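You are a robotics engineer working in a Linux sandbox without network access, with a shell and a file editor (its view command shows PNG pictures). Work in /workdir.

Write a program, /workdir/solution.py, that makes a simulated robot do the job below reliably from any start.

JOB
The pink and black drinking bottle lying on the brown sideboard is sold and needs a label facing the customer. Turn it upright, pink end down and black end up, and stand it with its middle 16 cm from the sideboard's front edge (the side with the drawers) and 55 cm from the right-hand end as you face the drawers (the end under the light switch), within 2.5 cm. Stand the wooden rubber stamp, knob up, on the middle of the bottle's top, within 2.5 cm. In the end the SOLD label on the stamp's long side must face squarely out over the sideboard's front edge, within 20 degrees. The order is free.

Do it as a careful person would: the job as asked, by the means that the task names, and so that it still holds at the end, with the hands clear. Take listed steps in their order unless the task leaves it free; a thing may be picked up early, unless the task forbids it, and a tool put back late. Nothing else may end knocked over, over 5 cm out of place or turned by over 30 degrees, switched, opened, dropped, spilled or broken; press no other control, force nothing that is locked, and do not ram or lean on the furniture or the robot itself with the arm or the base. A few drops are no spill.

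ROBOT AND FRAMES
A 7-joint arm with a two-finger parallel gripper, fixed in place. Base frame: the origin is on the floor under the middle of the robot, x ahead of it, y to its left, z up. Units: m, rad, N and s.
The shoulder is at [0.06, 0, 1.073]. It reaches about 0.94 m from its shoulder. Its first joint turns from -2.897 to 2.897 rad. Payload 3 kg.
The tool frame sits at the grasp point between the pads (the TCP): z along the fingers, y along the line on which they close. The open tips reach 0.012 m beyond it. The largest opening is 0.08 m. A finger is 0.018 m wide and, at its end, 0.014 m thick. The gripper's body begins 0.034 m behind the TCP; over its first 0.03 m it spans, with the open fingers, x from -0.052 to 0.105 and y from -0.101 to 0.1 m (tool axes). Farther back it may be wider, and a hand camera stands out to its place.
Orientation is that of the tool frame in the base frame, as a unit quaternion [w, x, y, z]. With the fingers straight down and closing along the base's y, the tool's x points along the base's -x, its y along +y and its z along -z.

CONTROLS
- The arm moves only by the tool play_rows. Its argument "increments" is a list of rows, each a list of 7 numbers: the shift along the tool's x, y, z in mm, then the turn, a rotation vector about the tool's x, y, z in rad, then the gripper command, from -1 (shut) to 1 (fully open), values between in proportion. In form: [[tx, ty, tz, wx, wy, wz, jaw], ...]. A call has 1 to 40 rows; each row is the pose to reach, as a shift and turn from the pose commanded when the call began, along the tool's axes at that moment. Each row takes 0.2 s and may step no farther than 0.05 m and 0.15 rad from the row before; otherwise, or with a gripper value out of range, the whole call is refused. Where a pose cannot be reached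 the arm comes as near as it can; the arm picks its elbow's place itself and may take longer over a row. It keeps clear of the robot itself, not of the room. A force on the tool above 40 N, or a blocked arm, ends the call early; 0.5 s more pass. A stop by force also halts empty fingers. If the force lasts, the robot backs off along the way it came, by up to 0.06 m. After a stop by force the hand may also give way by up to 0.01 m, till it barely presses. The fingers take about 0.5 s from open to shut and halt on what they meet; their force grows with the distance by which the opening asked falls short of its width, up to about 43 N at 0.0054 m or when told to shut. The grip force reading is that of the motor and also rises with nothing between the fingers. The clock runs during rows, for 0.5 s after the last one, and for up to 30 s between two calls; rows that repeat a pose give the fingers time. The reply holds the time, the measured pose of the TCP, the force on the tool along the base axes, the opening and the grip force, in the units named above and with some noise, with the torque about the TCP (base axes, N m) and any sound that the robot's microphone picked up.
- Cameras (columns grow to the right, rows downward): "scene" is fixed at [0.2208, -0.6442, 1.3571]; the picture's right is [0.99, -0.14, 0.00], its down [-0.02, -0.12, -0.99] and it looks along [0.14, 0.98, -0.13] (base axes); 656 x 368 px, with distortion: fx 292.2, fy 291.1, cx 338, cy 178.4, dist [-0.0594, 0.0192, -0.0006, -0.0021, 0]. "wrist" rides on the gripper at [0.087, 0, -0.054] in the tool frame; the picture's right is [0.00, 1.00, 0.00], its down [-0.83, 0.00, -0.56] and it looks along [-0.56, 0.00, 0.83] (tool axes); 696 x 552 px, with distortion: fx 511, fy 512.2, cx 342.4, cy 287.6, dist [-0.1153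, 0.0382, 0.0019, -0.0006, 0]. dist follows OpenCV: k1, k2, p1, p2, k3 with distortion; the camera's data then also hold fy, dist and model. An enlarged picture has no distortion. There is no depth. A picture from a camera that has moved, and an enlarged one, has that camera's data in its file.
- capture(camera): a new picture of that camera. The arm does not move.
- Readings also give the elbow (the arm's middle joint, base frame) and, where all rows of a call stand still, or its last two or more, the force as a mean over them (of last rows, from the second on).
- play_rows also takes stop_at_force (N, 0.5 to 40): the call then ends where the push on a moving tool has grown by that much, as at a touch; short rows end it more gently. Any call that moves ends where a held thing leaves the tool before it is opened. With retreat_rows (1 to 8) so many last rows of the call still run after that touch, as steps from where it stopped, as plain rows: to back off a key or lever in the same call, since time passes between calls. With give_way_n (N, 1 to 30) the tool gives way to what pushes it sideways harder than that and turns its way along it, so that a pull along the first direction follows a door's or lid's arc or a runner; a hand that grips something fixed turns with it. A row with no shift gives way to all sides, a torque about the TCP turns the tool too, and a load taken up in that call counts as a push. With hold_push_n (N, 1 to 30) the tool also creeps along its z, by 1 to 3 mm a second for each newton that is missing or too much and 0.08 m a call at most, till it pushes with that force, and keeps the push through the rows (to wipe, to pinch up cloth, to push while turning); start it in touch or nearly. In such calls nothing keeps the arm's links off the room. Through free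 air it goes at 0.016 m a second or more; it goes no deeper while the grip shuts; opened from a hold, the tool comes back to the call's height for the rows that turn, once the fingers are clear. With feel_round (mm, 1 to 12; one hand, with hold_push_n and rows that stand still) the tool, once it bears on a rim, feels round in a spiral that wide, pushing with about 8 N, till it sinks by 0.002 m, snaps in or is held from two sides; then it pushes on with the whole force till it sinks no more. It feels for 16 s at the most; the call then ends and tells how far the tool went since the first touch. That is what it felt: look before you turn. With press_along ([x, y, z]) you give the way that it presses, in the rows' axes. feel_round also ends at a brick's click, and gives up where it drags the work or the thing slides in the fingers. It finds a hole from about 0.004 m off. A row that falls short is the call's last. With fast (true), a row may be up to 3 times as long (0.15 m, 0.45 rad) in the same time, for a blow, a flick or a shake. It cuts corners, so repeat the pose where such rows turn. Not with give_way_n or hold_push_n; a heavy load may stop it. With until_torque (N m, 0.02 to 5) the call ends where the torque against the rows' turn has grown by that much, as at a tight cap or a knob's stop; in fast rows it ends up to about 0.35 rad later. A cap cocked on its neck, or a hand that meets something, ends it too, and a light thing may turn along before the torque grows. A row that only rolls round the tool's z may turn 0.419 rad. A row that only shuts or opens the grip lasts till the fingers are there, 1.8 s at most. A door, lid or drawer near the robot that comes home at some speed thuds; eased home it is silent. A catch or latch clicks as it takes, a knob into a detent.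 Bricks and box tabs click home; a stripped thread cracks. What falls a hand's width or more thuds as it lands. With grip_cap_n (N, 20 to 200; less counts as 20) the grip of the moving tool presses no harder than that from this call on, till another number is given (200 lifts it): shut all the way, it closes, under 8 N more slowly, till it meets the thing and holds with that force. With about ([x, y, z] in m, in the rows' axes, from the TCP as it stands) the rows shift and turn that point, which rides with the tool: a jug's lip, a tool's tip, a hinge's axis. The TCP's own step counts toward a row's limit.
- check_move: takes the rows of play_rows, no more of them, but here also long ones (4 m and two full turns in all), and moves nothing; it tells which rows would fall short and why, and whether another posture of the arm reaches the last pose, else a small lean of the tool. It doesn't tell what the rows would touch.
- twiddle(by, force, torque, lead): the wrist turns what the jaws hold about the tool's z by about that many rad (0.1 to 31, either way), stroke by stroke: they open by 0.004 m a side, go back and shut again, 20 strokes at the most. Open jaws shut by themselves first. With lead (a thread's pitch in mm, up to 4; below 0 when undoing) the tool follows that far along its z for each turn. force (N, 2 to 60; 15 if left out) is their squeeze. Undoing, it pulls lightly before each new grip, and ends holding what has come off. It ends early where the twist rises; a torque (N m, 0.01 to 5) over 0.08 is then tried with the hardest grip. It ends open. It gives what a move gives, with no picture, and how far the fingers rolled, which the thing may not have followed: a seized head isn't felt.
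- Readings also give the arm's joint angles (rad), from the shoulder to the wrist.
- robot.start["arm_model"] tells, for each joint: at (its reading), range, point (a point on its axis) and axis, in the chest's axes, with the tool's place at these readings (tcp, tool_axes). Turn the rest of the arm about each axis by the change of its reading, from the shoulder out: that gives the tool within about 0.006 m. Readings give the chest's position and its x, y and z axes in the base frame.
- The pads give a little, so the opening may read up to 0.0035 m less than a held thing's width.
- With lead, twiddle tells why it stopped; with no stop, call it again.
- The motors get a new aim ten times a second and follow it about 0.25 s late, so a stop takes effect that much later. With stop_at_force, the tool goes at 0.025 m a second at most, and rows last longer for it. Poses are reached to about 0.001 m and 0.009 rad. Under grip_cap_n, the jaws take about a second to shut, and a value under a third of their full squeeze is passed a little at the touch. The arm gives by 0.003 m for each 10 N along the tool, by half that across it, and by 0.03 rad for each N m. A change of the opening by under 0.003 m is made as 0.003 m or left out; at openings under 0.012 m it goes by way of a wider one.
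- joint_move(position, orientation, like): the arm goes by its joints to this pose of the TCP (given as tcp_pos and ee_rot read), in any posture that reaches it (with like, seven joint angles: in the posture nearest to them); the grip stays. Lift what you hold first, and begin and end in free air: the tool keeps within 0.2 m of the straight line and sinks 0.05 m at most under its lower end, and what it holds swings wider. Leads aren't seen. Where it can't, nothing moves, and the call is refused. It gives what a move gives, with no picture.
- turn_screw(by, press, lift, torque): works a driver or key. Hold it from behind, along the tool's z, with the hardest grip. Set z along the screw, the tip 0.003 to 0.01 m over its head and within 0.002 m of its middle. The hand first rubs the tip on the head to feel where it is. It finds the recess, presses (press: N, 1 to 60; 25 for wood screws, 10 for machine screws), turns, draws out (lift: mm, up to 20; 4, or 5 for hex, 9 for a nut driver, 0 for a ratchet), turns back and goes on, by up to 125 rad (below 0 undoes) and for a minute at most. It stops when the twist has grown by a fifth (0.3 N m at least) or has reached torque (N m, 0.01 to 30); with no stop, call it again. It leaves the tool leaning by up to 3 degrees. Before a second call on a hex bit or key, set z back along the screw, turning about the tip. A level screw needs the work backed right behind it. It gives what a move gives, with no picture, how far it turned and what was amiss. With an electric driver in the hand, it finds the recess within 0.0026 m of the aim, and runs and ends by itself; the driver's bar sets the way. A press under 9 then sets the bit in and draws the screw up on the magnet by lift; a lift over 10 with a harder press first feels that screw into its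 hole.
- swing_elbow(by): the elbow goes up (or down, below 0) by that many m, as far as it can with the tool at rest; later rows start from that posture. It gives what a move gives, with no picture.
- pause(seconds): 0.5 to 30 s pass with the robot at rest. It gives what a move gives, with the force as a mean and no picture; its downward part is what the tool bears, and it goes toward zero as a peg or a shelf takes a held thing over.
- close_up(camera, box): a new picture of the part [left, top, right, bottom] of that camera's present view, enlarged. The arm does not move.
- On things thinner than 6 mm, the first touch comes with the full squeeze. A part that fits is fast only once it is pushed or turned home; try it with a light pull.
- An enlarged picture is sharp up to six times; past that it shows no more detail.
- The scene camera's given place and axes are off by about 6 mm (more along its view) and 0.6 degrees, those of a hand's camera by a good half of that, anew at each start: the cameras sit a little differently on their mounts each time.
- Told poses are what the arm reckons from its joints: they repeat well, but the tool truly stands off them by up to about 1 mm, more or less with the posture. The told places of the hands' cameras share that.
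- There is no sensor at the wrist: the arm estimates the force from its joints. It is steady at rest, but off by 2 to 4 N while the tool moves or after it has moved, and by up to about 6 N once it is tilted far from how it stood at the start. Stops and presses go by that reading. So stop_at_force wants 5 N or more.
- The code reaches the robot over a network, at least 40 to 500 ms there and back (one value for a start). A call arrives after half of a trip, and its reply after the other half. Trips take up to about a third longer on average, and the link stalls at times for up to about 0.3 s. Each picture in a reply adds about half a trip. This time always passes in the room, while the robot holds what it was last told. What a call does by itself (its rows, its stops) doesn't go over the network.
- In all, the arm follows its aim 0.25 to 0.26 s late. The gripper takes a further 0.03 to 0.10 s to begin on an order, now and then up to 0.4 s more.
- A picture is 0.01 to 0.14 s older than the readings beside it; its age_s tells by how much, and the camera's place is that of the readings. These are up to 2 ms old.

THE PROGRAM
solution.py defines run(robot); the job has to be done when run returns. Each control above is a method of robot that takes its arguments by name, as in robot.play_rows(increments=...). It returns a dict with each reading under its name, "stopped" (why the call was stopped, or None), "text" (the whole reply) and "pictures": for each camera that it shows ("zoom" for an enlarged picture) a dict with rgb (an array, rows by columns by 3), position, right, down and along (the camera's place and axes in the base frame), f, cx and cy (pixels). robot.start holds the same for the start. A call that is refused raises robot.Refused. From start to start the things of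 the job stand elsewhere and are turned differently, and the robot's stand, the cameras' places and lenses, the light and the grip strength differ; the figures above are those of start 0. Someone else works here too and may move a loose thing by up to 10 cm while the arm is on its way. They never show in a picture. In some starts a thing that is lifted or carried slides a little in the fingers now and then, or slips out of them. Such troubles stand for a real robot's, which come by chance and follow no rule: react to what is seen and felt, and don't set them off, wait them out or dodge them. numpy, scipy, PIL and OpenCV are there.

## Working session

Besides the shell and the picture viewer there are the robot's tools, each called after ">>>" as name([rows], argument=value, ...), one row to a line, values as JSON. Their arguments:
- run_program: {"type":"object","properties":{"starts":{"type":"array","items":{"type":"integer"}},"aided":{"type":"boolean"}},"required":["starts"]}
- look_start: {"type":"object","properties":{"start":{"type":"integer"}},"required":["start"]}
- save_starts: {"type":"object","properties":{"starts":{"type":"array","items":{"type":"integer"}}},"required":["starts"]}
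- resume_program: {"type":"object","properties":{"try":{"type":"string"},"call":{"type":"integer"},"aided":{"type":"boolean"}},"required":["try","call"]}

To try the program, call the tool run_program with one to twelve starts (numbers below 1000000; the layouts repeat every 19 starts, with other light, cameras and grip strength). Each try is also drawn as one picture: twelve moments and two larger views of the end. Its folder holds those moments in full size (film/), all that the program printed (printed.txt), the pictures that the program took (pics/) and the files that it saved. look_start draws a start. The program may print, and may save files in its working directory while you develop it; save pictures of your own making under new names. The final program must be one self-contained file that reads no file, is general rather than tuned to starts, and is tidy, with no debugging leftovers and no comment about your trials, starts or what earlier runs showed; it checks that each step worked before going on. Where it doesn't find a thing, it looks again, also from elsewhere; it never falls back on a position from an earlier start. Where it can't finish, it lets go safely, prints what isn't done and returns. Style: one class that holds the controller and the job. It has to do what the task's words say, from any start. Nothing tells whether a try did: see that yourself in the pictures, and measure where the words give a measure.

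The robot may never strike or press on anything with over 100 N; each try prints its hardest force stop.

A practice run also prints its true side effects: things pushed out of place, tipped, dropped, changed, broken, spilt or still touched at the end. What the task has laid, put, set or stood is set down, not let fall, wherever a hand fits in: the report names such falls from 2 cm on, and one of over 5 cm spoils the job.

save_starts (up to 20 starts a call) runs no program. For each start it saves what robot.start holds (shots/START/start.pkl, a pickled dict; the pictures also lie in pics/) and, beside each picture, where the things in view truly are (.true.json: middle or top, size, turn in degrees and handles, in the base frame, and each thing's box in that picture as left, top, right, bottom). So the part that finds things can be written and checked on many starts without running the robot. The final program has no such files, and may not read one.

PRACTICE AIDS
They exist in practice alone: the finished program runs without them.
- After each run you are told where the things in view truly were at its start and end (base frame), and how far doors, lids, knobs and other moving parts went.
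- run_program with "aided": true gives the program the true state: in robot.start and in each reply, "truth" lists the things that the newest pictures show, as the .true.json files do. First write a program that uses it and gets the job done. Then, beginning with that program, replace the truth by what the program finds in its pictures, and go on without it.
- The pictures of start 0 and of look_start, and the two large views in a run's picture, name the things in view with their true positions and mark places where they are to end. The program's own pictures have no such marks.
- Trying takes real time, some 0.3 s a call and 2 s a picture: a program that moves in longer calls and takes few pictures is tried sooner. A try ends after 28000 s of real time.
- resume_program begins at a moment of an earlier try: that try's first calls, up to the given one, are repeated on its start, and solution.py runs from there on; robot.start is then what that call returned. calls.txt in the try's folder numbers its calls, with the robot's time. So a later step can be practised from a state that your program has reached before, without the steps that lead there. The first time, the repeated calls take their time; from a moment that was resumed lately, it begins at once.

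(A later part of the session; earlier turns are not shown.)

View /workdir/tmp/scene_a.png

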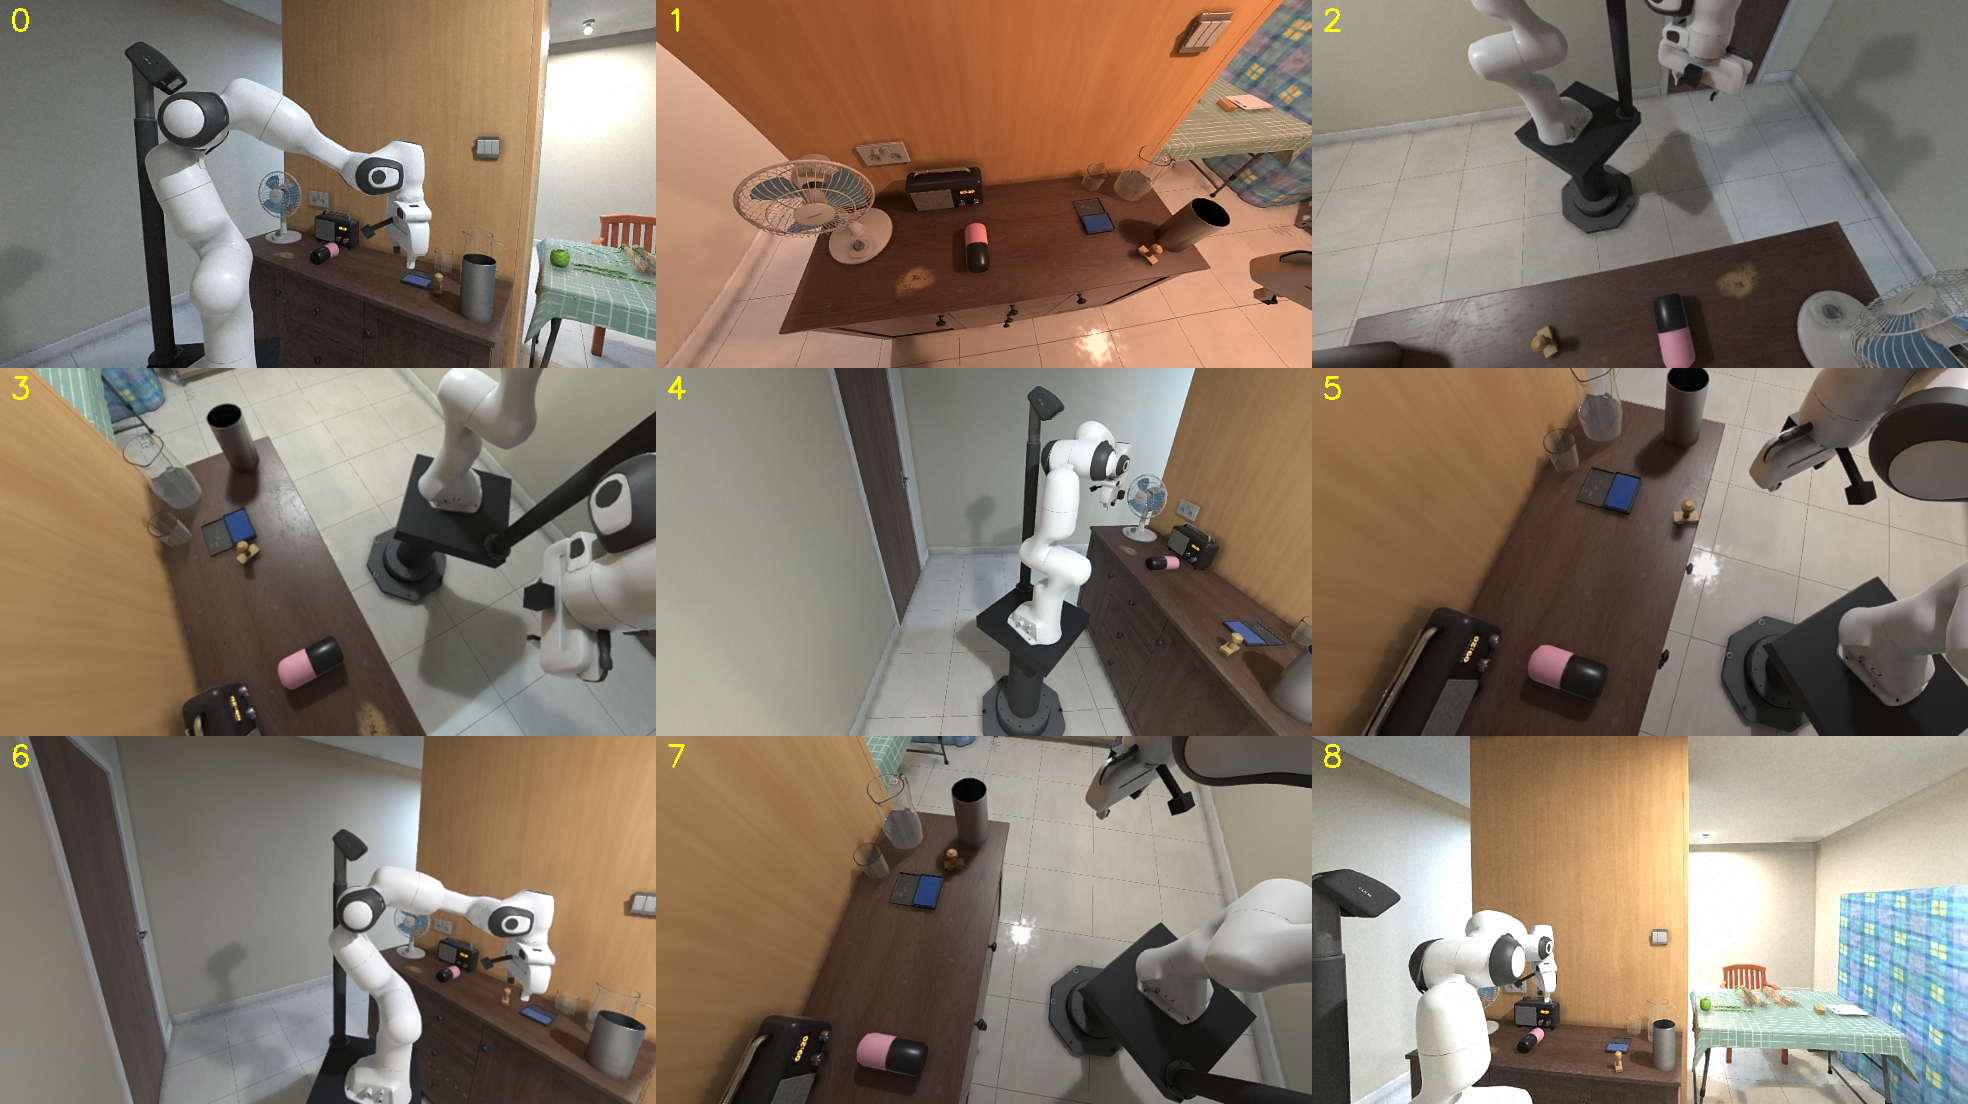

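View /workdir/tmp/scene_b.png

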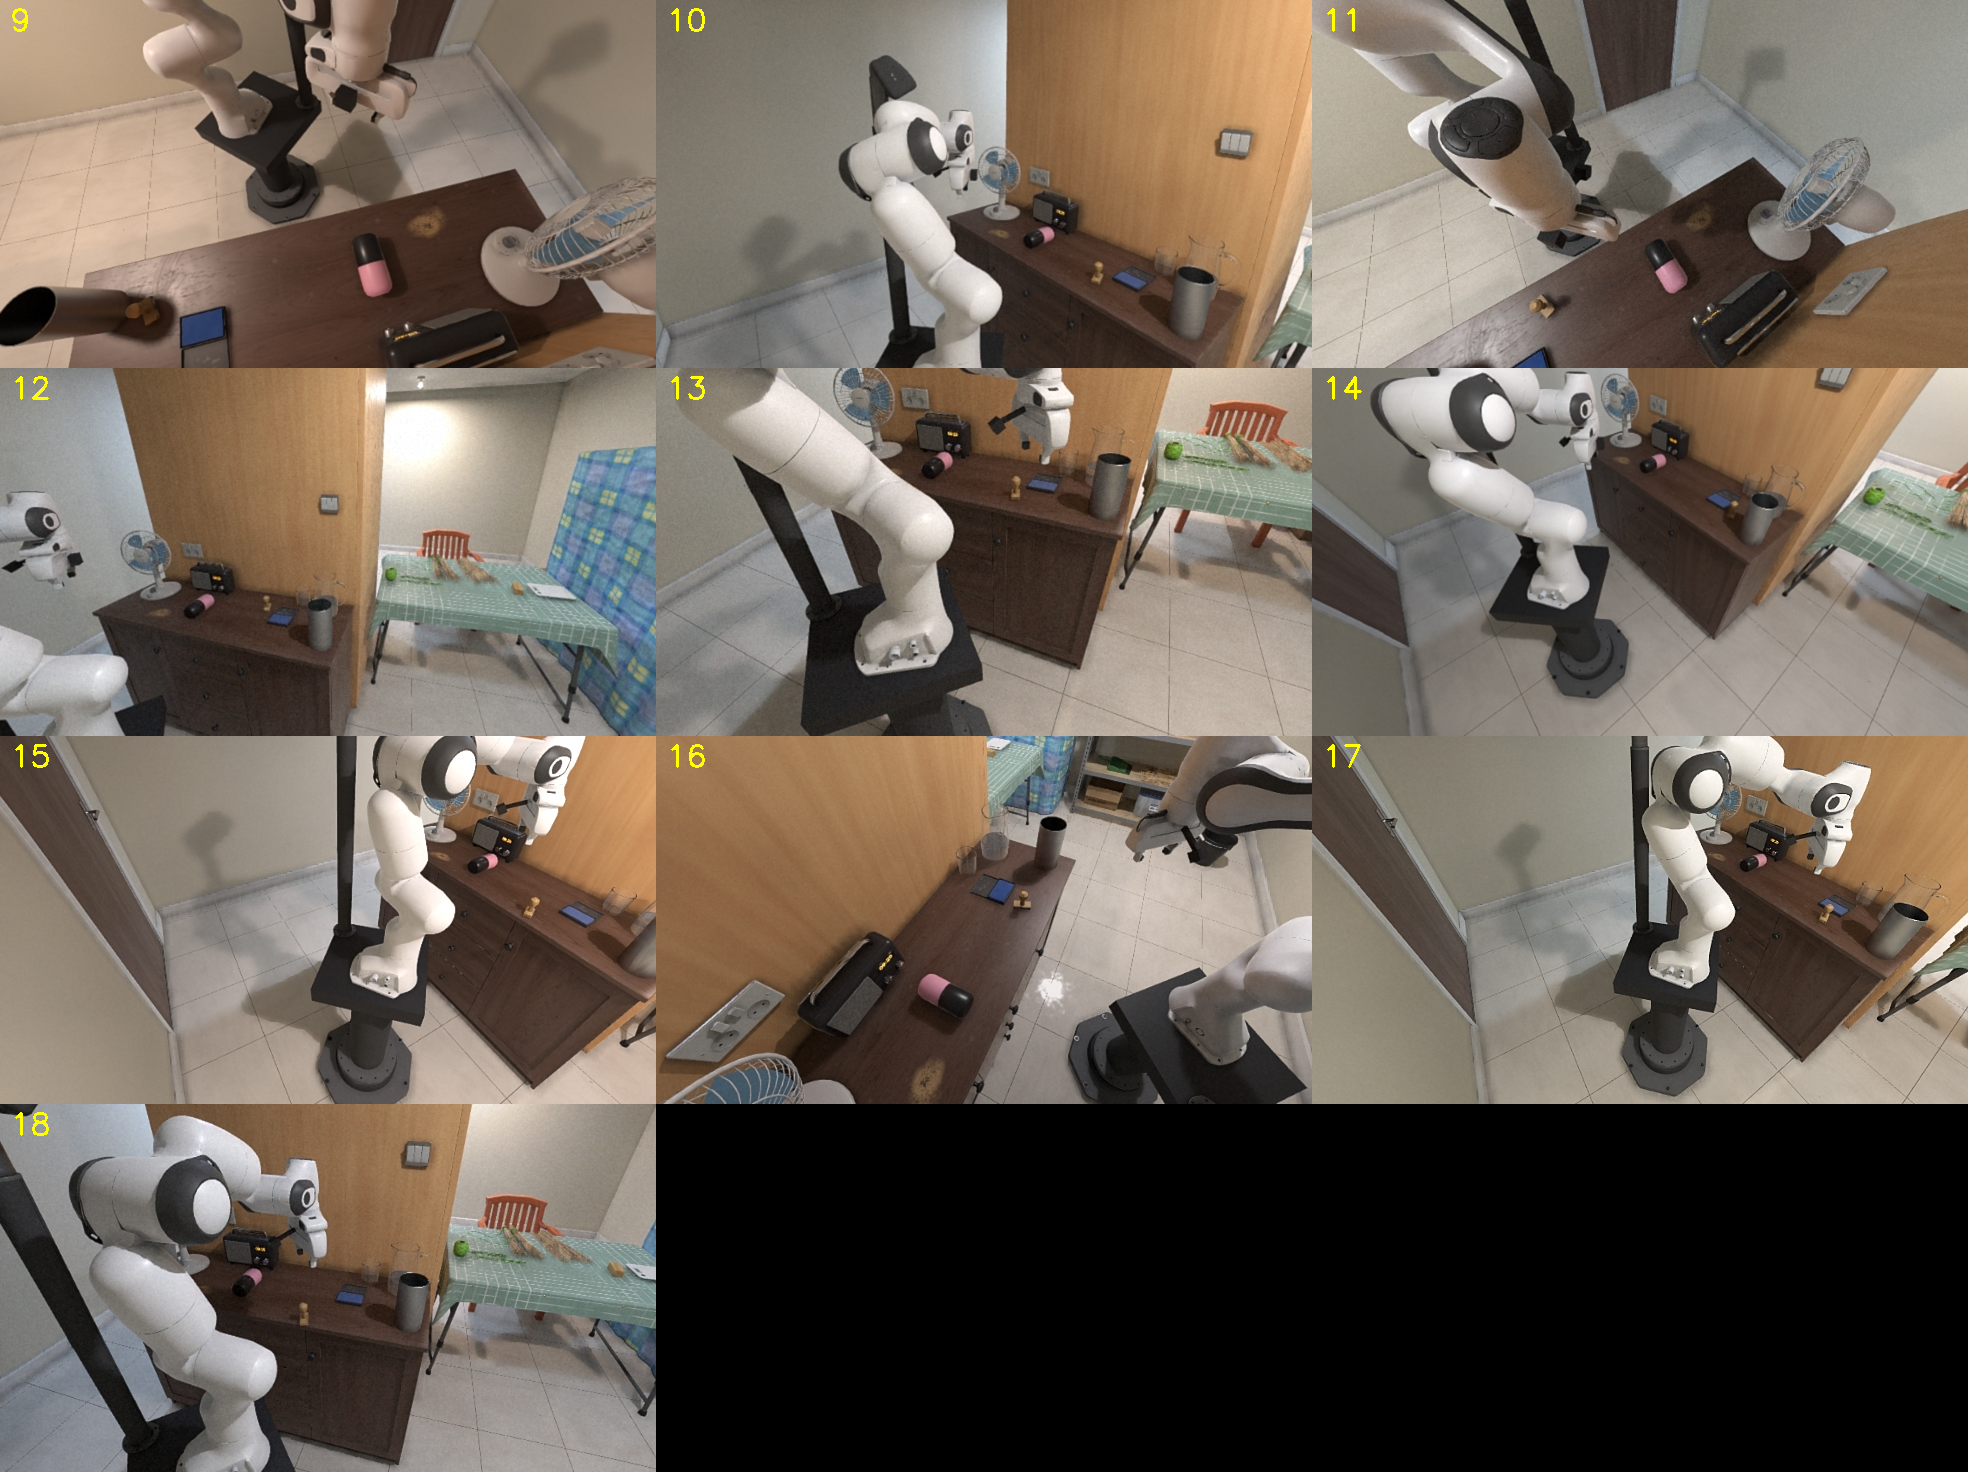

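View /workdir/tmp/wrist.png

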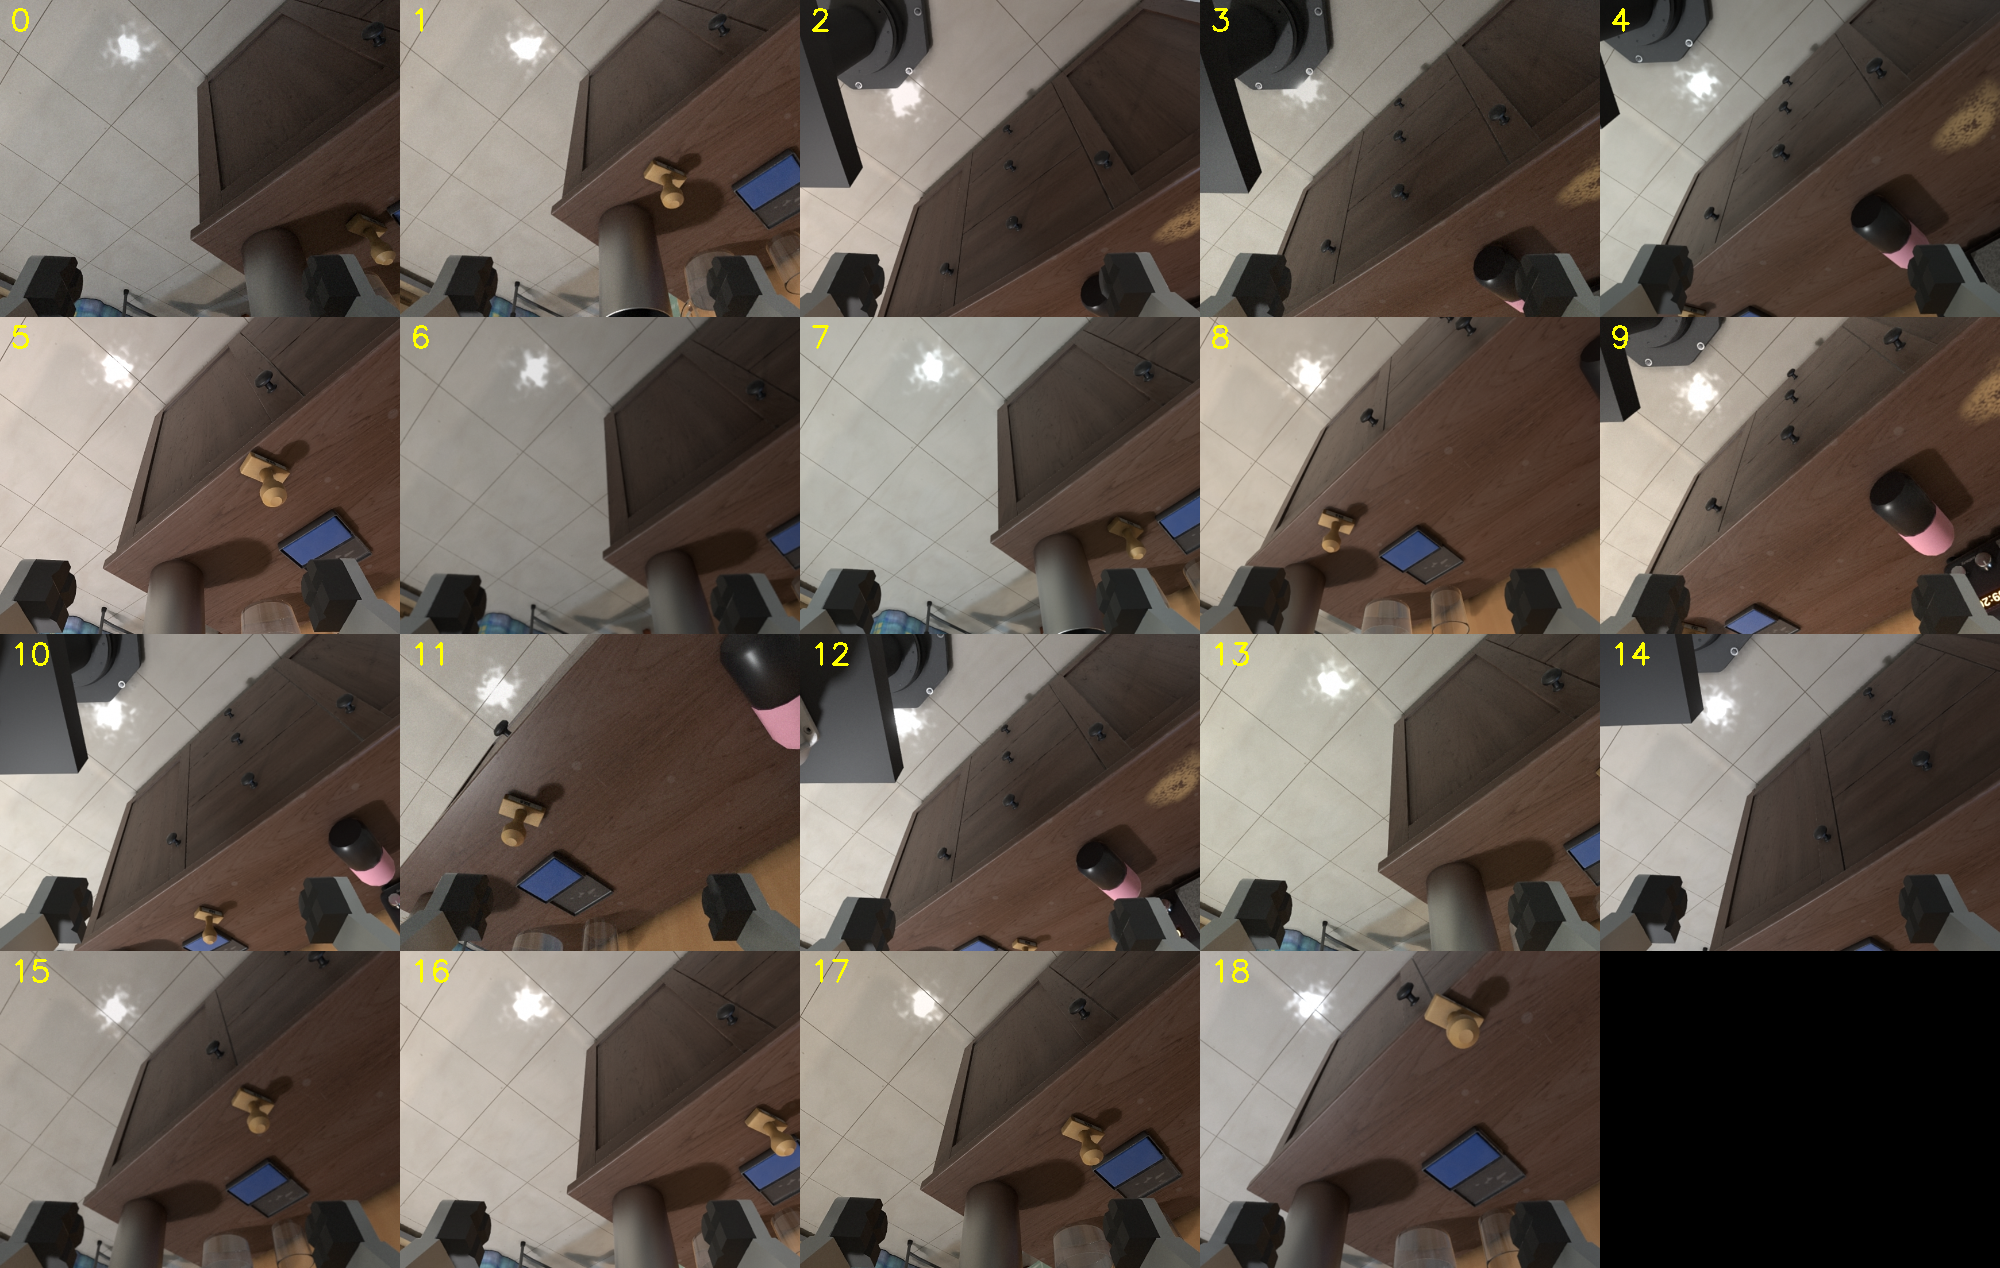

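```bash
cd /workdir && cat > tmp/util.py <<'E'
import numpy as np, cv2, pickle, json
def K(p): return np.array([[p['f'],0,p['cx']],[0,p.get('fy',p['f']),p['cy']],[0,0,1.]])
def Rm(p): return np.array([p['right'],p['down'],p['along']],float)
def D(p): return np.array(p.get('dist',[0]*5),float)
def ray(p,px):
    n=cv2.undistortPoints(np.array(px,float).reshape(-1,1,2),K(p),D(p)).reshape(-1,2)
    return np.c_[n,np.ones(len(n))]@Rm(p)
def onz(p,px,z):
    r=ray(p,px);o=np.array(p['position']);return o+r*((z-o[2])/r[:,2:])
def proj(p,X):
    c=(np.array(X,float).reshape(-1,3)-p['position'])@Rm(p).T
    return cv2.projectPoints(c,np.zeros(3),np.zeros(3),K(p),D(p))[0].reshape(-1,2)
U=np.array([1,-1,0])/2**.5;V=np.array([1,1,0])/2**.5
def start(i): return pickle.load(open(f'/workdir/shots/{i}/start.pkl','rb'))
def truth(i): 
    t={}
    for c in ('scene','wrist'):
        for x in json.load(open(f'/workdir/shots/{i}/pics/000_{c}.true.json'))['things']: t[x['name']]=x
    return t
E
python3 -c "
import sys; sys.path.insert(0,'tmp')
from util import *
p=start(0)['pictures']['wrist']
c=onz(p,[[333,416],[332,403]],0.8); print(c, c@U, c@V)
for i in range(19):
    t=truth(i); s=np.array(t['sideboard top']['top'])
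    o=s+U*.63-V*.214
    d=start(i)
    f=lambda x:np.round([(np.array(x)-o)@U,(np.array(x)-o)@V],3)
    print(i,'corner',np.round([o@U,o@V],3),'tcp',f(d['tcp_pos']),d['tcp_pos'][2],{k:tuple(f(v['centre']).tolist()) for k,v in t.items() if 'centre' in v})
# top-down views
ims=[]
for i in (1,5,7,9,16,3):
    t=truth(i); s=np.array(t['sideboard top']['top']);o=s+U*.63-V*.214
    p=start(i)['pictures']['scene']
    uu,vv=np.meshgrid(np.arange(-1.4,0.15,0.002),np.arange(0.55,-0.1,-0.002))
    X=o+uu[...,None]*U+vv[...,None]*V
    q=proj(p,X).reshape(*uu.shape,2).astype(np.float32)
    im=cv2.remap(p['rgb'][:,:,::-1].copy(),q[...,0],q[...,1],1)
    cv2.rectangle(im,(int((1.4-1.26)/.002),int((0.55-.428)/.002)),(700,275),(0,255,0),1)
    ims.append(im)
cv2.imwrite('tmp/top.png',np.vstack([np.hstack(ims[j:j+2]) for j in range(0,6,2)]))
"
```

```text
[[0.76787708 0.0188449  0.8       ]
 [0.75018293 0.01813391 0.8       ]] [0.52964573 0.51763683] [0.55629644 0.54328204]
0 corner [0.5   0.562] tcp [-0.177 -0.201] 1.0746 {'child flask': (-0.73, 0.162), 'rubber stamp': (-0.195, 0.171), 'tall stick tin': (-0.05, 0.108)}
1 corner [0.4   0.512] tcp [-0.225 -0.141] 1.1267 {'child flask': (-0.73, 0.163), 'rubber stamp': (-0.172, 0.063), 'tall stick tin': (-0.05, 0.108)}
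2 corner [0.5   0.612] tcp [-0.884 -0.323] 1.0882 {'child flask': (-0.73, 0.163), 'rubber stamp': (-0.438, 0.131)}
3 corner [0.45  0.512] tcp [-0.842 -0.226] 1.0761 {'child flask': (-0.73, 0.162), 'rubber stamp': (-0.39, 0.207)}
4 corner [0.45  0.562] tcp [-0.816 -0.147] 1.1184 {'child flask': (-0.73, 0.164), 'rubber stamp': (-0.226, 0.087)}
5 corner [0.5   0.511] tcp [-0.335 -0.133] 1.0942 {'child flask': (-0.73, 0.164), 'rubber stamp': (-0.312, 0.029), 'tall stick tin': (-0.049, 0.109)}
6 corner [0.45  0.612] tcp [-0.221 -0.271] 1.1398 {'child flask': (-0.73, 0.163), 'rubber stamp': (-0.426, 0.208)}
7 corner [0.45  0.562] tcp [-0.212 -0.233] 1.1519 {'child flask': (-0.73, 0.164), 'rubber stamp': (-0.182, 0.143)}
8 corner [0.45  0.612] tcp [-0.523 -0.067] 1.159 {'child flask': (-0.73, 0.163), 'rubber stamp': (-0.247, 0.051)}
9 corner [0.45  0.512] tcp [-0.747 -0.108] 1.121 {'child flask': (-0.73, 0.162), 'rubber stamp': (-0.156, 0.132)}
10 corner [0.4   0.562] tcp [-0.715 -0.261] 1.1535 {'child flask': (-0.73, 0.163), 'rubber stamp': (-0.378, 0.118)}
11 corner [0.45  0.512] tcp [-0.575  0.033] 1.0959 {'child flask': (-0.73, 0.162), 'rubber stamp': (-0.378, 0.075), 'radio tuning knob': (-0.721, 0.319), 'radio volume knob': (-0.768, 0.318), 'ink pad': (-0.29, 0.237)}
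12 corner [0.5   0.511] tcp [-0.818 -0.244] 1.1734 {'child flask': (-0.73, 0.164), 'rubber stamp': (-0.405, 0.278)}
13 corner [0.4   0.562] tcp [-0.213 -0.196] 1.094 {'child flask': (-0.73, 0.163), 'rubber stamp': (-0.359, 0.093), 'tall stick tin': (-0.05, 0.108)}
14 corner [0.399 0.612] tcp [-0.575 -0.278] 1.0699 {'child flask': (-0.729, 0.163), 'rubber stamp': (-0.189, 0.165)}
15 corner [0.5   0.612] tcp [-0.452 -0.131] 1.1566 {'child flask': (-0.73, 0.163), 'rubber stamp': (-0.401, 0.049)}
16 corner [0.45  0.562] tcp [-0.25  -0.203] 1.116 {'child flask': (-0.73, 0.164), 'rubber stamp': (-0.318, 0.104), 'tall stick tin': (-0.049, 0.109)}
17 corner [0.45  0.562] tcp [-0.308 -0.138] 1.1202 {'child flask': (-0.73, 0.164), 'rubber stamp': (-0.27, 0.09), 'tall stick tin': (-0.049, 0.109)}
18 corner [0.45  0.512] tcp [-0.379 -0.032] 1.0972 {'child flask': (-0.73, 0.162), 'rubber stamp': (-0.421, 0.02), 'ink pad': (-0.29, 0.237), 'tall stick tin': (-0.05, 0.108)}
```

View /workdir/tmp/top.png

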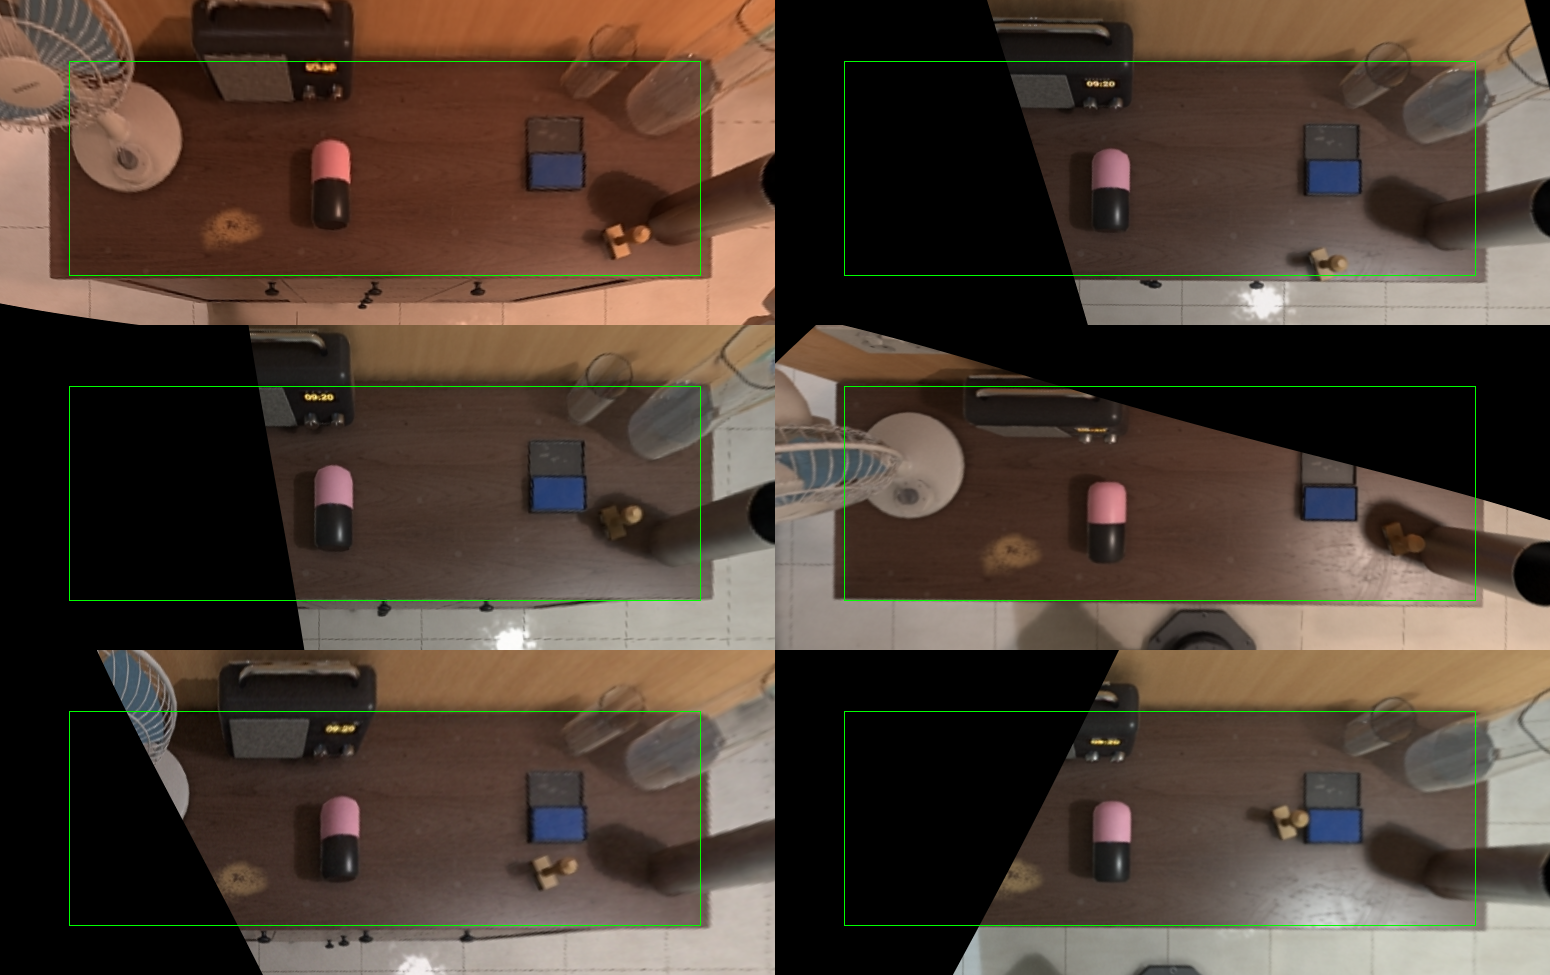

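```bash
cd /workdir && cat > solution.py <<'E'
import numpy as np, pickle
from scipy.spatial.transform import Rotation as Rot
Z=np.array([0,0,1.])
def orient(az,tilt,roll):
    h=np.array([np.cos(az),np.sin(az),0]); z=np.sin(tilt)*h-np.cos(tilt)*Z; x=-np.cos(tilt)*h-np.sin(tilt)*Z
    return np.c_[x,np.cross(z,x),z]@Rot.from_rotvec([0,0,roll]).as_matrix()
class J:
    def __init__(s,r):
        s.r=r; s.last=r.start; s.sync(); s.jaw=1; s.shots=[]
    def meas(s):
        w,x,y,z=s.last['ee_rot']; return np.array(s.last['tcp_pos']),Rot.from_quat([x,y,z,w]).as_matrix()
    def sync(s): s.p,s.R=s.meas()
    def go(s,p,R,step=0.04,turn=0.12,**kw):
        rv=Rot.from_matrix(s.R.T@R).as_rotvec(); d=s.R.T@(p-s.p)
        n=int(max(1,np.ceil(np.linalg.norm(d)/step),np.ceil(np.linalg.norm(rv)/turn)))
        rows=[[*(d*1000*k/n),*(rv*k/n),s.jaw] for k in range(1,n+1)]
        rows=[[float(v) for v in r] for r in rows]
        if not hasattr(s,'once'):
            s.once=1; print(s.r.check_move(increments=rows))
        s.last=s.r.play_rows(increments=rows,**kw)
        s.p,s.R=np.array(p,float),R
        mp,mR=s.meas()
        print('go',n,np.round(p,3),'err',np.round((mp-p)*1000,1),np.round(Rot.from_matrix(R.T@mR).as_rotvec(),4),s.last['stopped'],list(s.last.get('pictures',{})),s.last['joint angles'],s.last['force'],s.last['grip_width'],s.last['time'])
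        if s.last['stopped']: print(s.last['text']); s.sync()
    def shot(s):
        o=s.r.capture(camera='wrist'); s.shots.append(o); return o
def run(robot):
    j=J(robot); T={t['name']:t for t in robot.start['truth']}
    d=np.radians
    for az in (10,45,80):
        j.go(np.array([0.06+0.36*np.cos(d(az)),0.36*np.sin(d(az)),1.35]),orient(d(az),0,0)); o=j.shot()
    print(o['text']); print(o.keys())
    T.update({t['name']:t for t in o['truth']})
    b=np.array(T['child flask']['centre']); st=np.array(T['rubber stamp']['centre'])
    V=np.array([1,1,0])/2**.5; U=np.array([1,-1,0])/2**.5
    j.go(b-0.2*V+0.45*Z,orient(d(45),d(15),d(-90))); j.shot()
    j.go(b-0.1*V+0.40*Z,orient(d(45),d(34),d(-179))); j.shot()
    j.go(b-0.1*V+0.25*U+0.40*Z,orient(d(45),d(34),d(-179))); j.shot()
    j.go(b-0.1*V+0.5*U+0.40*Z,orient(d(45),d(34),d(-179))); j.shot()
    j.go(b-0.12*V+0.2*Z,orient(d(45),d(45),d(-179))); j.shot()
    j.go(b-0.12*V+0.08*Z,orient(d(45),d(45),d(-179))); j.shot()
    j.go(b-0.15*V+0.3*Z,orient(d(45),d(20),d(-90)))
    j.go(st-0.1*V+0.3*Z,orient(d(45),d(0),0)); j.shot()
    h=np.array([np.cos(d(-25)),np.sin(d(-25)),0])
    j.go(st-0.1*h+0.15*Z,orient(d(-25),d(10),0)); j.shot()
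    print(robot.close_up(camera='wrist',box=[230,180,460,400])['pictures']['zoom'].keys())
    pickle.dump(j.shots,open('shots.pkl','wb'))
E
```

```text
(no output)
```

>>> run_program(starts=[0], aided=true)

```text
start 0: the program ran to its end; ended at 44 s after 25 calls; force stops 0; side effects: none; picture: runs/003_start0/film.png
truly, at the start (base frame, m): child flask middle [0.35, 0.675, 0.836], turned 135.0 degrees; sideboard top top [0.457, 0.641, 0.8], turned -45.0 degrees; rubber stamp middle [0.734, 0.303, 0.839], turned -115.0 degrees; tall stick tin middle [0.792, 0.156, 0.895], turned 135.0 degrees
truly, at the end (base frame, m): child flask middle [0.35, 0.675, 0.836], turned 135.0 degrees; sideboard top top [0.457, 0.641, 0.8], turned -45.0 degrees; rubber stamp middle [0.734, 0.303, 0.839], turned -115.0 degrees; ink pad middle [0.714, 0.417, 0.808], turned -45.0 degrees; tall stick tin middle [0.792, 0.156, 0.895], turned 135.0 degrees; tumbler middle [0.849, 0.481, 0.846], turned 135.0 degrees; water jug middle [0.933, 0.325, 0.905], turned -45.0 degrees
truly, parts that move: light switch rocker turns from -7 (shut) to 7 (open) degrees: 7 at the start, 7 to 7 on the way, 7 at the end; second light switch rocker turns from -7 (shut) to 7 (open) degrees: 7 at the start, 7 to 7 on the way, 7 at the end; third light switch rocker turns from -7 (shut) to 7 (open) degrees: 7 at the start, 7 to 7 on the way, 7 at the end; radio tuning knob turns from 0 (shut) to 270 (open) degrees: 0 at the start, 0 to 0 on the way, 0 at the end; radio volume knob turns from 0 (shut) to 270 (open) degrees: 0 at the start, 0 to 0 on the way, 0 at the end; top sideboard drawer slides from 0 (shut) to 328 (open) mm: 0 at the start, 0 to 0 on the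 way, 0 at the end; rechargeable desk fan vanes turns from 0 (shut) to 180 (open) degrees: 0 at the start, 0 to 0 on the way, 0 at the end; rechargeable desk fan speed dial turns from 0 (shut) to 120 (open) degrees: 0 at the start, 0 to 0 on the way, 0 at the end
p_z': [0.794, 0.877]}, {'name': 'sideboard top', 'top': [0.457, 0.641, 0.8], 'size': [1.26, 0.428], 'yaw': -45.0}, {'name': 'rubber stamp', 'centre': [0.734, 0.303, 0.839], 'size': [0.062, 0.032, 0.078], 'yaw': -115.0, 'tilt': 0, 'foot_top_z': [0.8, 0.878], 'handles': [[0.734, 0.303, 0.861]]}, {'name': 'tall stick tin', 'centre': [0.792, 0.156, 0.895], 'size': [0.1, 0.1, 0.19], 'yaw': 135.0, 'tilt': 0, 'foot_top_z': [0.8, 0.99]}], 'pictures': {}}
go 8 [0.415 0.063 1.35 ] err [-0.4  0.4  0.4] [-0.0016 -0.0042  0.0023] None [] [0.119, -0.517, 0.037, 1.855, 0.019, 1.799, -0.016] [0.3, -0.4, -2.3] 0.08 2.7
go 6 [0.315 0.255 1.35 ] err [ 0.8  0.4 -0.5] [ 0.0026 -0.0011 -0.0005] None [] [0.358, -0.539, 0.269, 1.848, 0.14, 1.812, -0.161] [-1.0, -0.1, -1.0] 0.08 6.2
go 6 [0.123 0.355 1.35 ] err [0.8 0.5 0.3] [ 0.0041 -0.0018  0.004 ] None [] [0.901, -0.55, 0.309, 1.847, 0.162, 1.819, -0.185] [-0.3, -0.5, -1.3] 0.08 9.3
taken
dict_keys(['stopped', 'text', 'taken', 'truth', 'pictures'])
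go 9 [0.209 0.534 1.286] err [0.6 0.  0.2] [-0.0025 -0.0032 -0.0004] None [] [0.984, -0.155, 0.323, 1.752, -0.079, 1.311, -1.037] [-1.6, -0.7, -2.6] 0.08 12.6
go 14 [0.279 0.604 1.236] err [0.5 0.4 0. ] [ 0.002  -0.0016  0.0013] None [] [0.984, -0.033, 0.283, 1.871, -0.356, 0.799, -2.454] [-0.8, 0.1, -0.9] 0.08 17.7
go 7 [0.456 0.428 1.236] err [0.6 0.4 0.4] [ 0.0025 -0.0018 -0.0004] None [] [0.92, -0.243, -0.087, 2.128, -0.07, 0.665, -3.039] [-1.3, 0.6, -0.7] 0.08 20.6
go 7 [0.633 0.251 1.236] err [0.5 0.5 0. ] [ 0.0002 -0.0023  0.0008] None [] [1.052, -0.12, -0.651, 1.953, 0.216, 0.747, -3.643] [-0.7, 0.6, -0.7] 0.08 23.6
go 14 [0.265 0.59  1.036] err [-0.2  0.7  0.1] [-0.0016 -0.0008  0.0019] None [] [0.894, 0.11, 0.319, 2.199, -1.297, 0.335, -1.553] [1.3, 0.6, -1.6] 0.08 28.1
go 4 [0.265 0.59  0.916] err [0.2 0.4 0.4] [-0.0016 -0.0008  0.0019] None [] [0.979, 0.353, 0.236, 2.129, -1.808, 0.358, -1.054] [-1.9, 0.8, -2.8] 0.08 30.5
go 14 [0.244 0.569 1.136] err [ 0.6 -0.   0.5] [-0.0039 -0.0012  0.0022] None [] [0.895, -0.045, 0.393, 2.044, -0.197, 0.845, -0.956] [1.0, -0.7, -0.9] 0.08 34.8
go 14 [0.663 0.232 1.139] err [ 0.  -0.4 -0.3] [-0.0018 -0.0008  0.004 ] None [] [0.401, 0.278, -0.042, 1.527, 0.014, 1.337, -0.424] [0.4, -0.3, -1.7] 0.08 38.7
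go 11 [0.643 0.345 0.989] err [0.4 0.4 0.2] [0.0051 0.0012 0.0045] None [] [0.73, 0.431, -0.188, 1.724, -0.087, 0.904, 1.054] [0.0, -1.2, -1.0] 0.08 42.4
dict_keys(['position', 'right', 'down', 'along', 'f', 'cx', 'cy', 'age_s', 'rgb'])
```

```bash
cd /workdir && ls runs/003_start0 runs/003_start0/pics && head -c 700 runs/003_start0/printed.txt; echo; cat runs/003_start0/calls.txt | head -8; python3 -c "
import pickle,cv2,numpy as np
S=pickle.load(open('runs/003_start0/shots.pkl','rb'))
ims=[s['pictures']['wrist']['rgb'][:,:,::-1] for s in S]
ims.append(ims[0]*0)
print(len(ims), S[0]['taken'])
cv2.imwrite('tmp/a.png',np.vstack([np.hstack(ims[j:j+3]) for j in range(0,12,3)]))
T={}
for s in S:
    for t in s['truth']: T[t['name']]=t
for t in T.values(): print({k:v for k,v in t.items() if k in('name','centre','size','yaw')})
"
```

```text
runs/003_start0:
calls.txt
film
film.png
pics
printed.txt
shots.pkl
solution.py

runs/003_start0/pics:
000_scene.json
000_scene.png
000_wrist.json
000_wrist.png
003_wrist.json
003_wrist.png
006_wrist.json
006_wrist.png
008_wrist.json
008_wrist.png
011_wrist.json
011_wrist.png
014_wrist.json
014_wrist.png
016_wrist.json
016_wrist.png
019_wrist.json
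019_wrist.png
021_wrist.json
021_wrist.png
024_wrist.json
024_wrist.png
028_wrist.json
028_wrist.png
030_wrist.json
030_wrist.png
031_zoom.json
031_zoom.png
{'stopped': None, 'text': 'every row is in reach', 'every row is in reach': '', 'truth': [{'name': 'child flask', 'centre': [0.35, 0.675, 0.836], 'size': [0.072, 0.072, 0.15], 'yaw': 135.0, 'tilt': 90, 'foot_top_z': [0.794, 0.877]}, {'name': 'sideboard top', 'top': [0.457, 0.641, 0.8], 'size': [1.26, 0.428], 'yaw': -45.0}, {'name': 'rubber stamp', 'centre': [0.734, 0.303, 0.839], 'size': [0.062, 0.032, 0.078], 'yaw': -115.0, 'tilt': 0, 'foot_top_z': [0.8, 0.878], 'handles': [[0.734, 0.303, 0.861]]}, {'name': 'tall stick tin', 'centre': [0.792, 0.156, 0.895], 'size': [0.1, 0.1, 0.19], 'yaw': 135.0, 'tilt': 0, 'foot_top_z': [0.8, 0.99]}], 'pictures': {}}
go 8 [0.415 0.063 1.35 ] err [-0.4  0.4
1 0.2 s check_move
2 2.7 s play_rows
3 3.1 s capture
4 6.2 s play_rows
5 6.5 s capture
6 9.3 s play_rows
7 9.7 s capture
8 12.6 s play_rows
12 
{'name': 'child flask', 'centre': [0.35, 0.675, 0.836], 'size': [0.072, 0.072, 0.15], 'yaw': 135.0}
{'name': 'sideboard top', 'size': [1.26, 0.428], 'yaw': -45.0}
{'name': 'rubber stamp', 'centre': [0.734, 0.303, 0.839], 'size': [0.062, 0.032, 0.078], 'yaw': -115.0}
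{'name': 'light switch rocker', 'centre': [0.96, 0.432, 1.343]}
{'name': 'second light switch rocker', 'centre': [0.979, 0.413, 1.343]}
{'name': 'tall stick tin', 'centre': [0.792, 0.156, 0.895], 'size': [0.1, 0.1, 0.19], 'yaw': 135.0}
{'name': 'third light switch rocker', 'centre': [0.998, 0.394, 1.343]}
{'name': 'radio tuning knob', 'centre': [0.466, 0.779, 0.856]}
{'name': 'radio volume knob', 'centre': [0.433, 0.812, 0.856]}
{'name': 'radio', 'centre': [0.433, 0.885, 0.896], 'size': [0.26, 0.086, 0.192], 'yaw': -45.0}
{'name': 'top sideboard drawer', 'centre': [0.409, 0.593, 0.63]}
{'name': 'rechargeable desk fan vanes', 'centre': [0.126, 0.999, 1.065]}
{'name': 'rechargeable desk fan speed dial', 'centre': [0.114, 0.973, 0.847]}
{'name': 'water jug', 'centre': [0.933, 0.325, 0.905], 'size': [0.175, 0.119, 0.21], 'yaw': -45.0}
{'name': 'ink pad', 'centre': [0.714, 0.417, 0.808], 'size': [0.11, 0.144, 0.016], 'yaw': -45.0}
{'name': 'tumbler', 'centre': [0.849, 0.481, 0.846], 'size': [0.08, 0.078, 0.092], 'yaw': 135.0}
```

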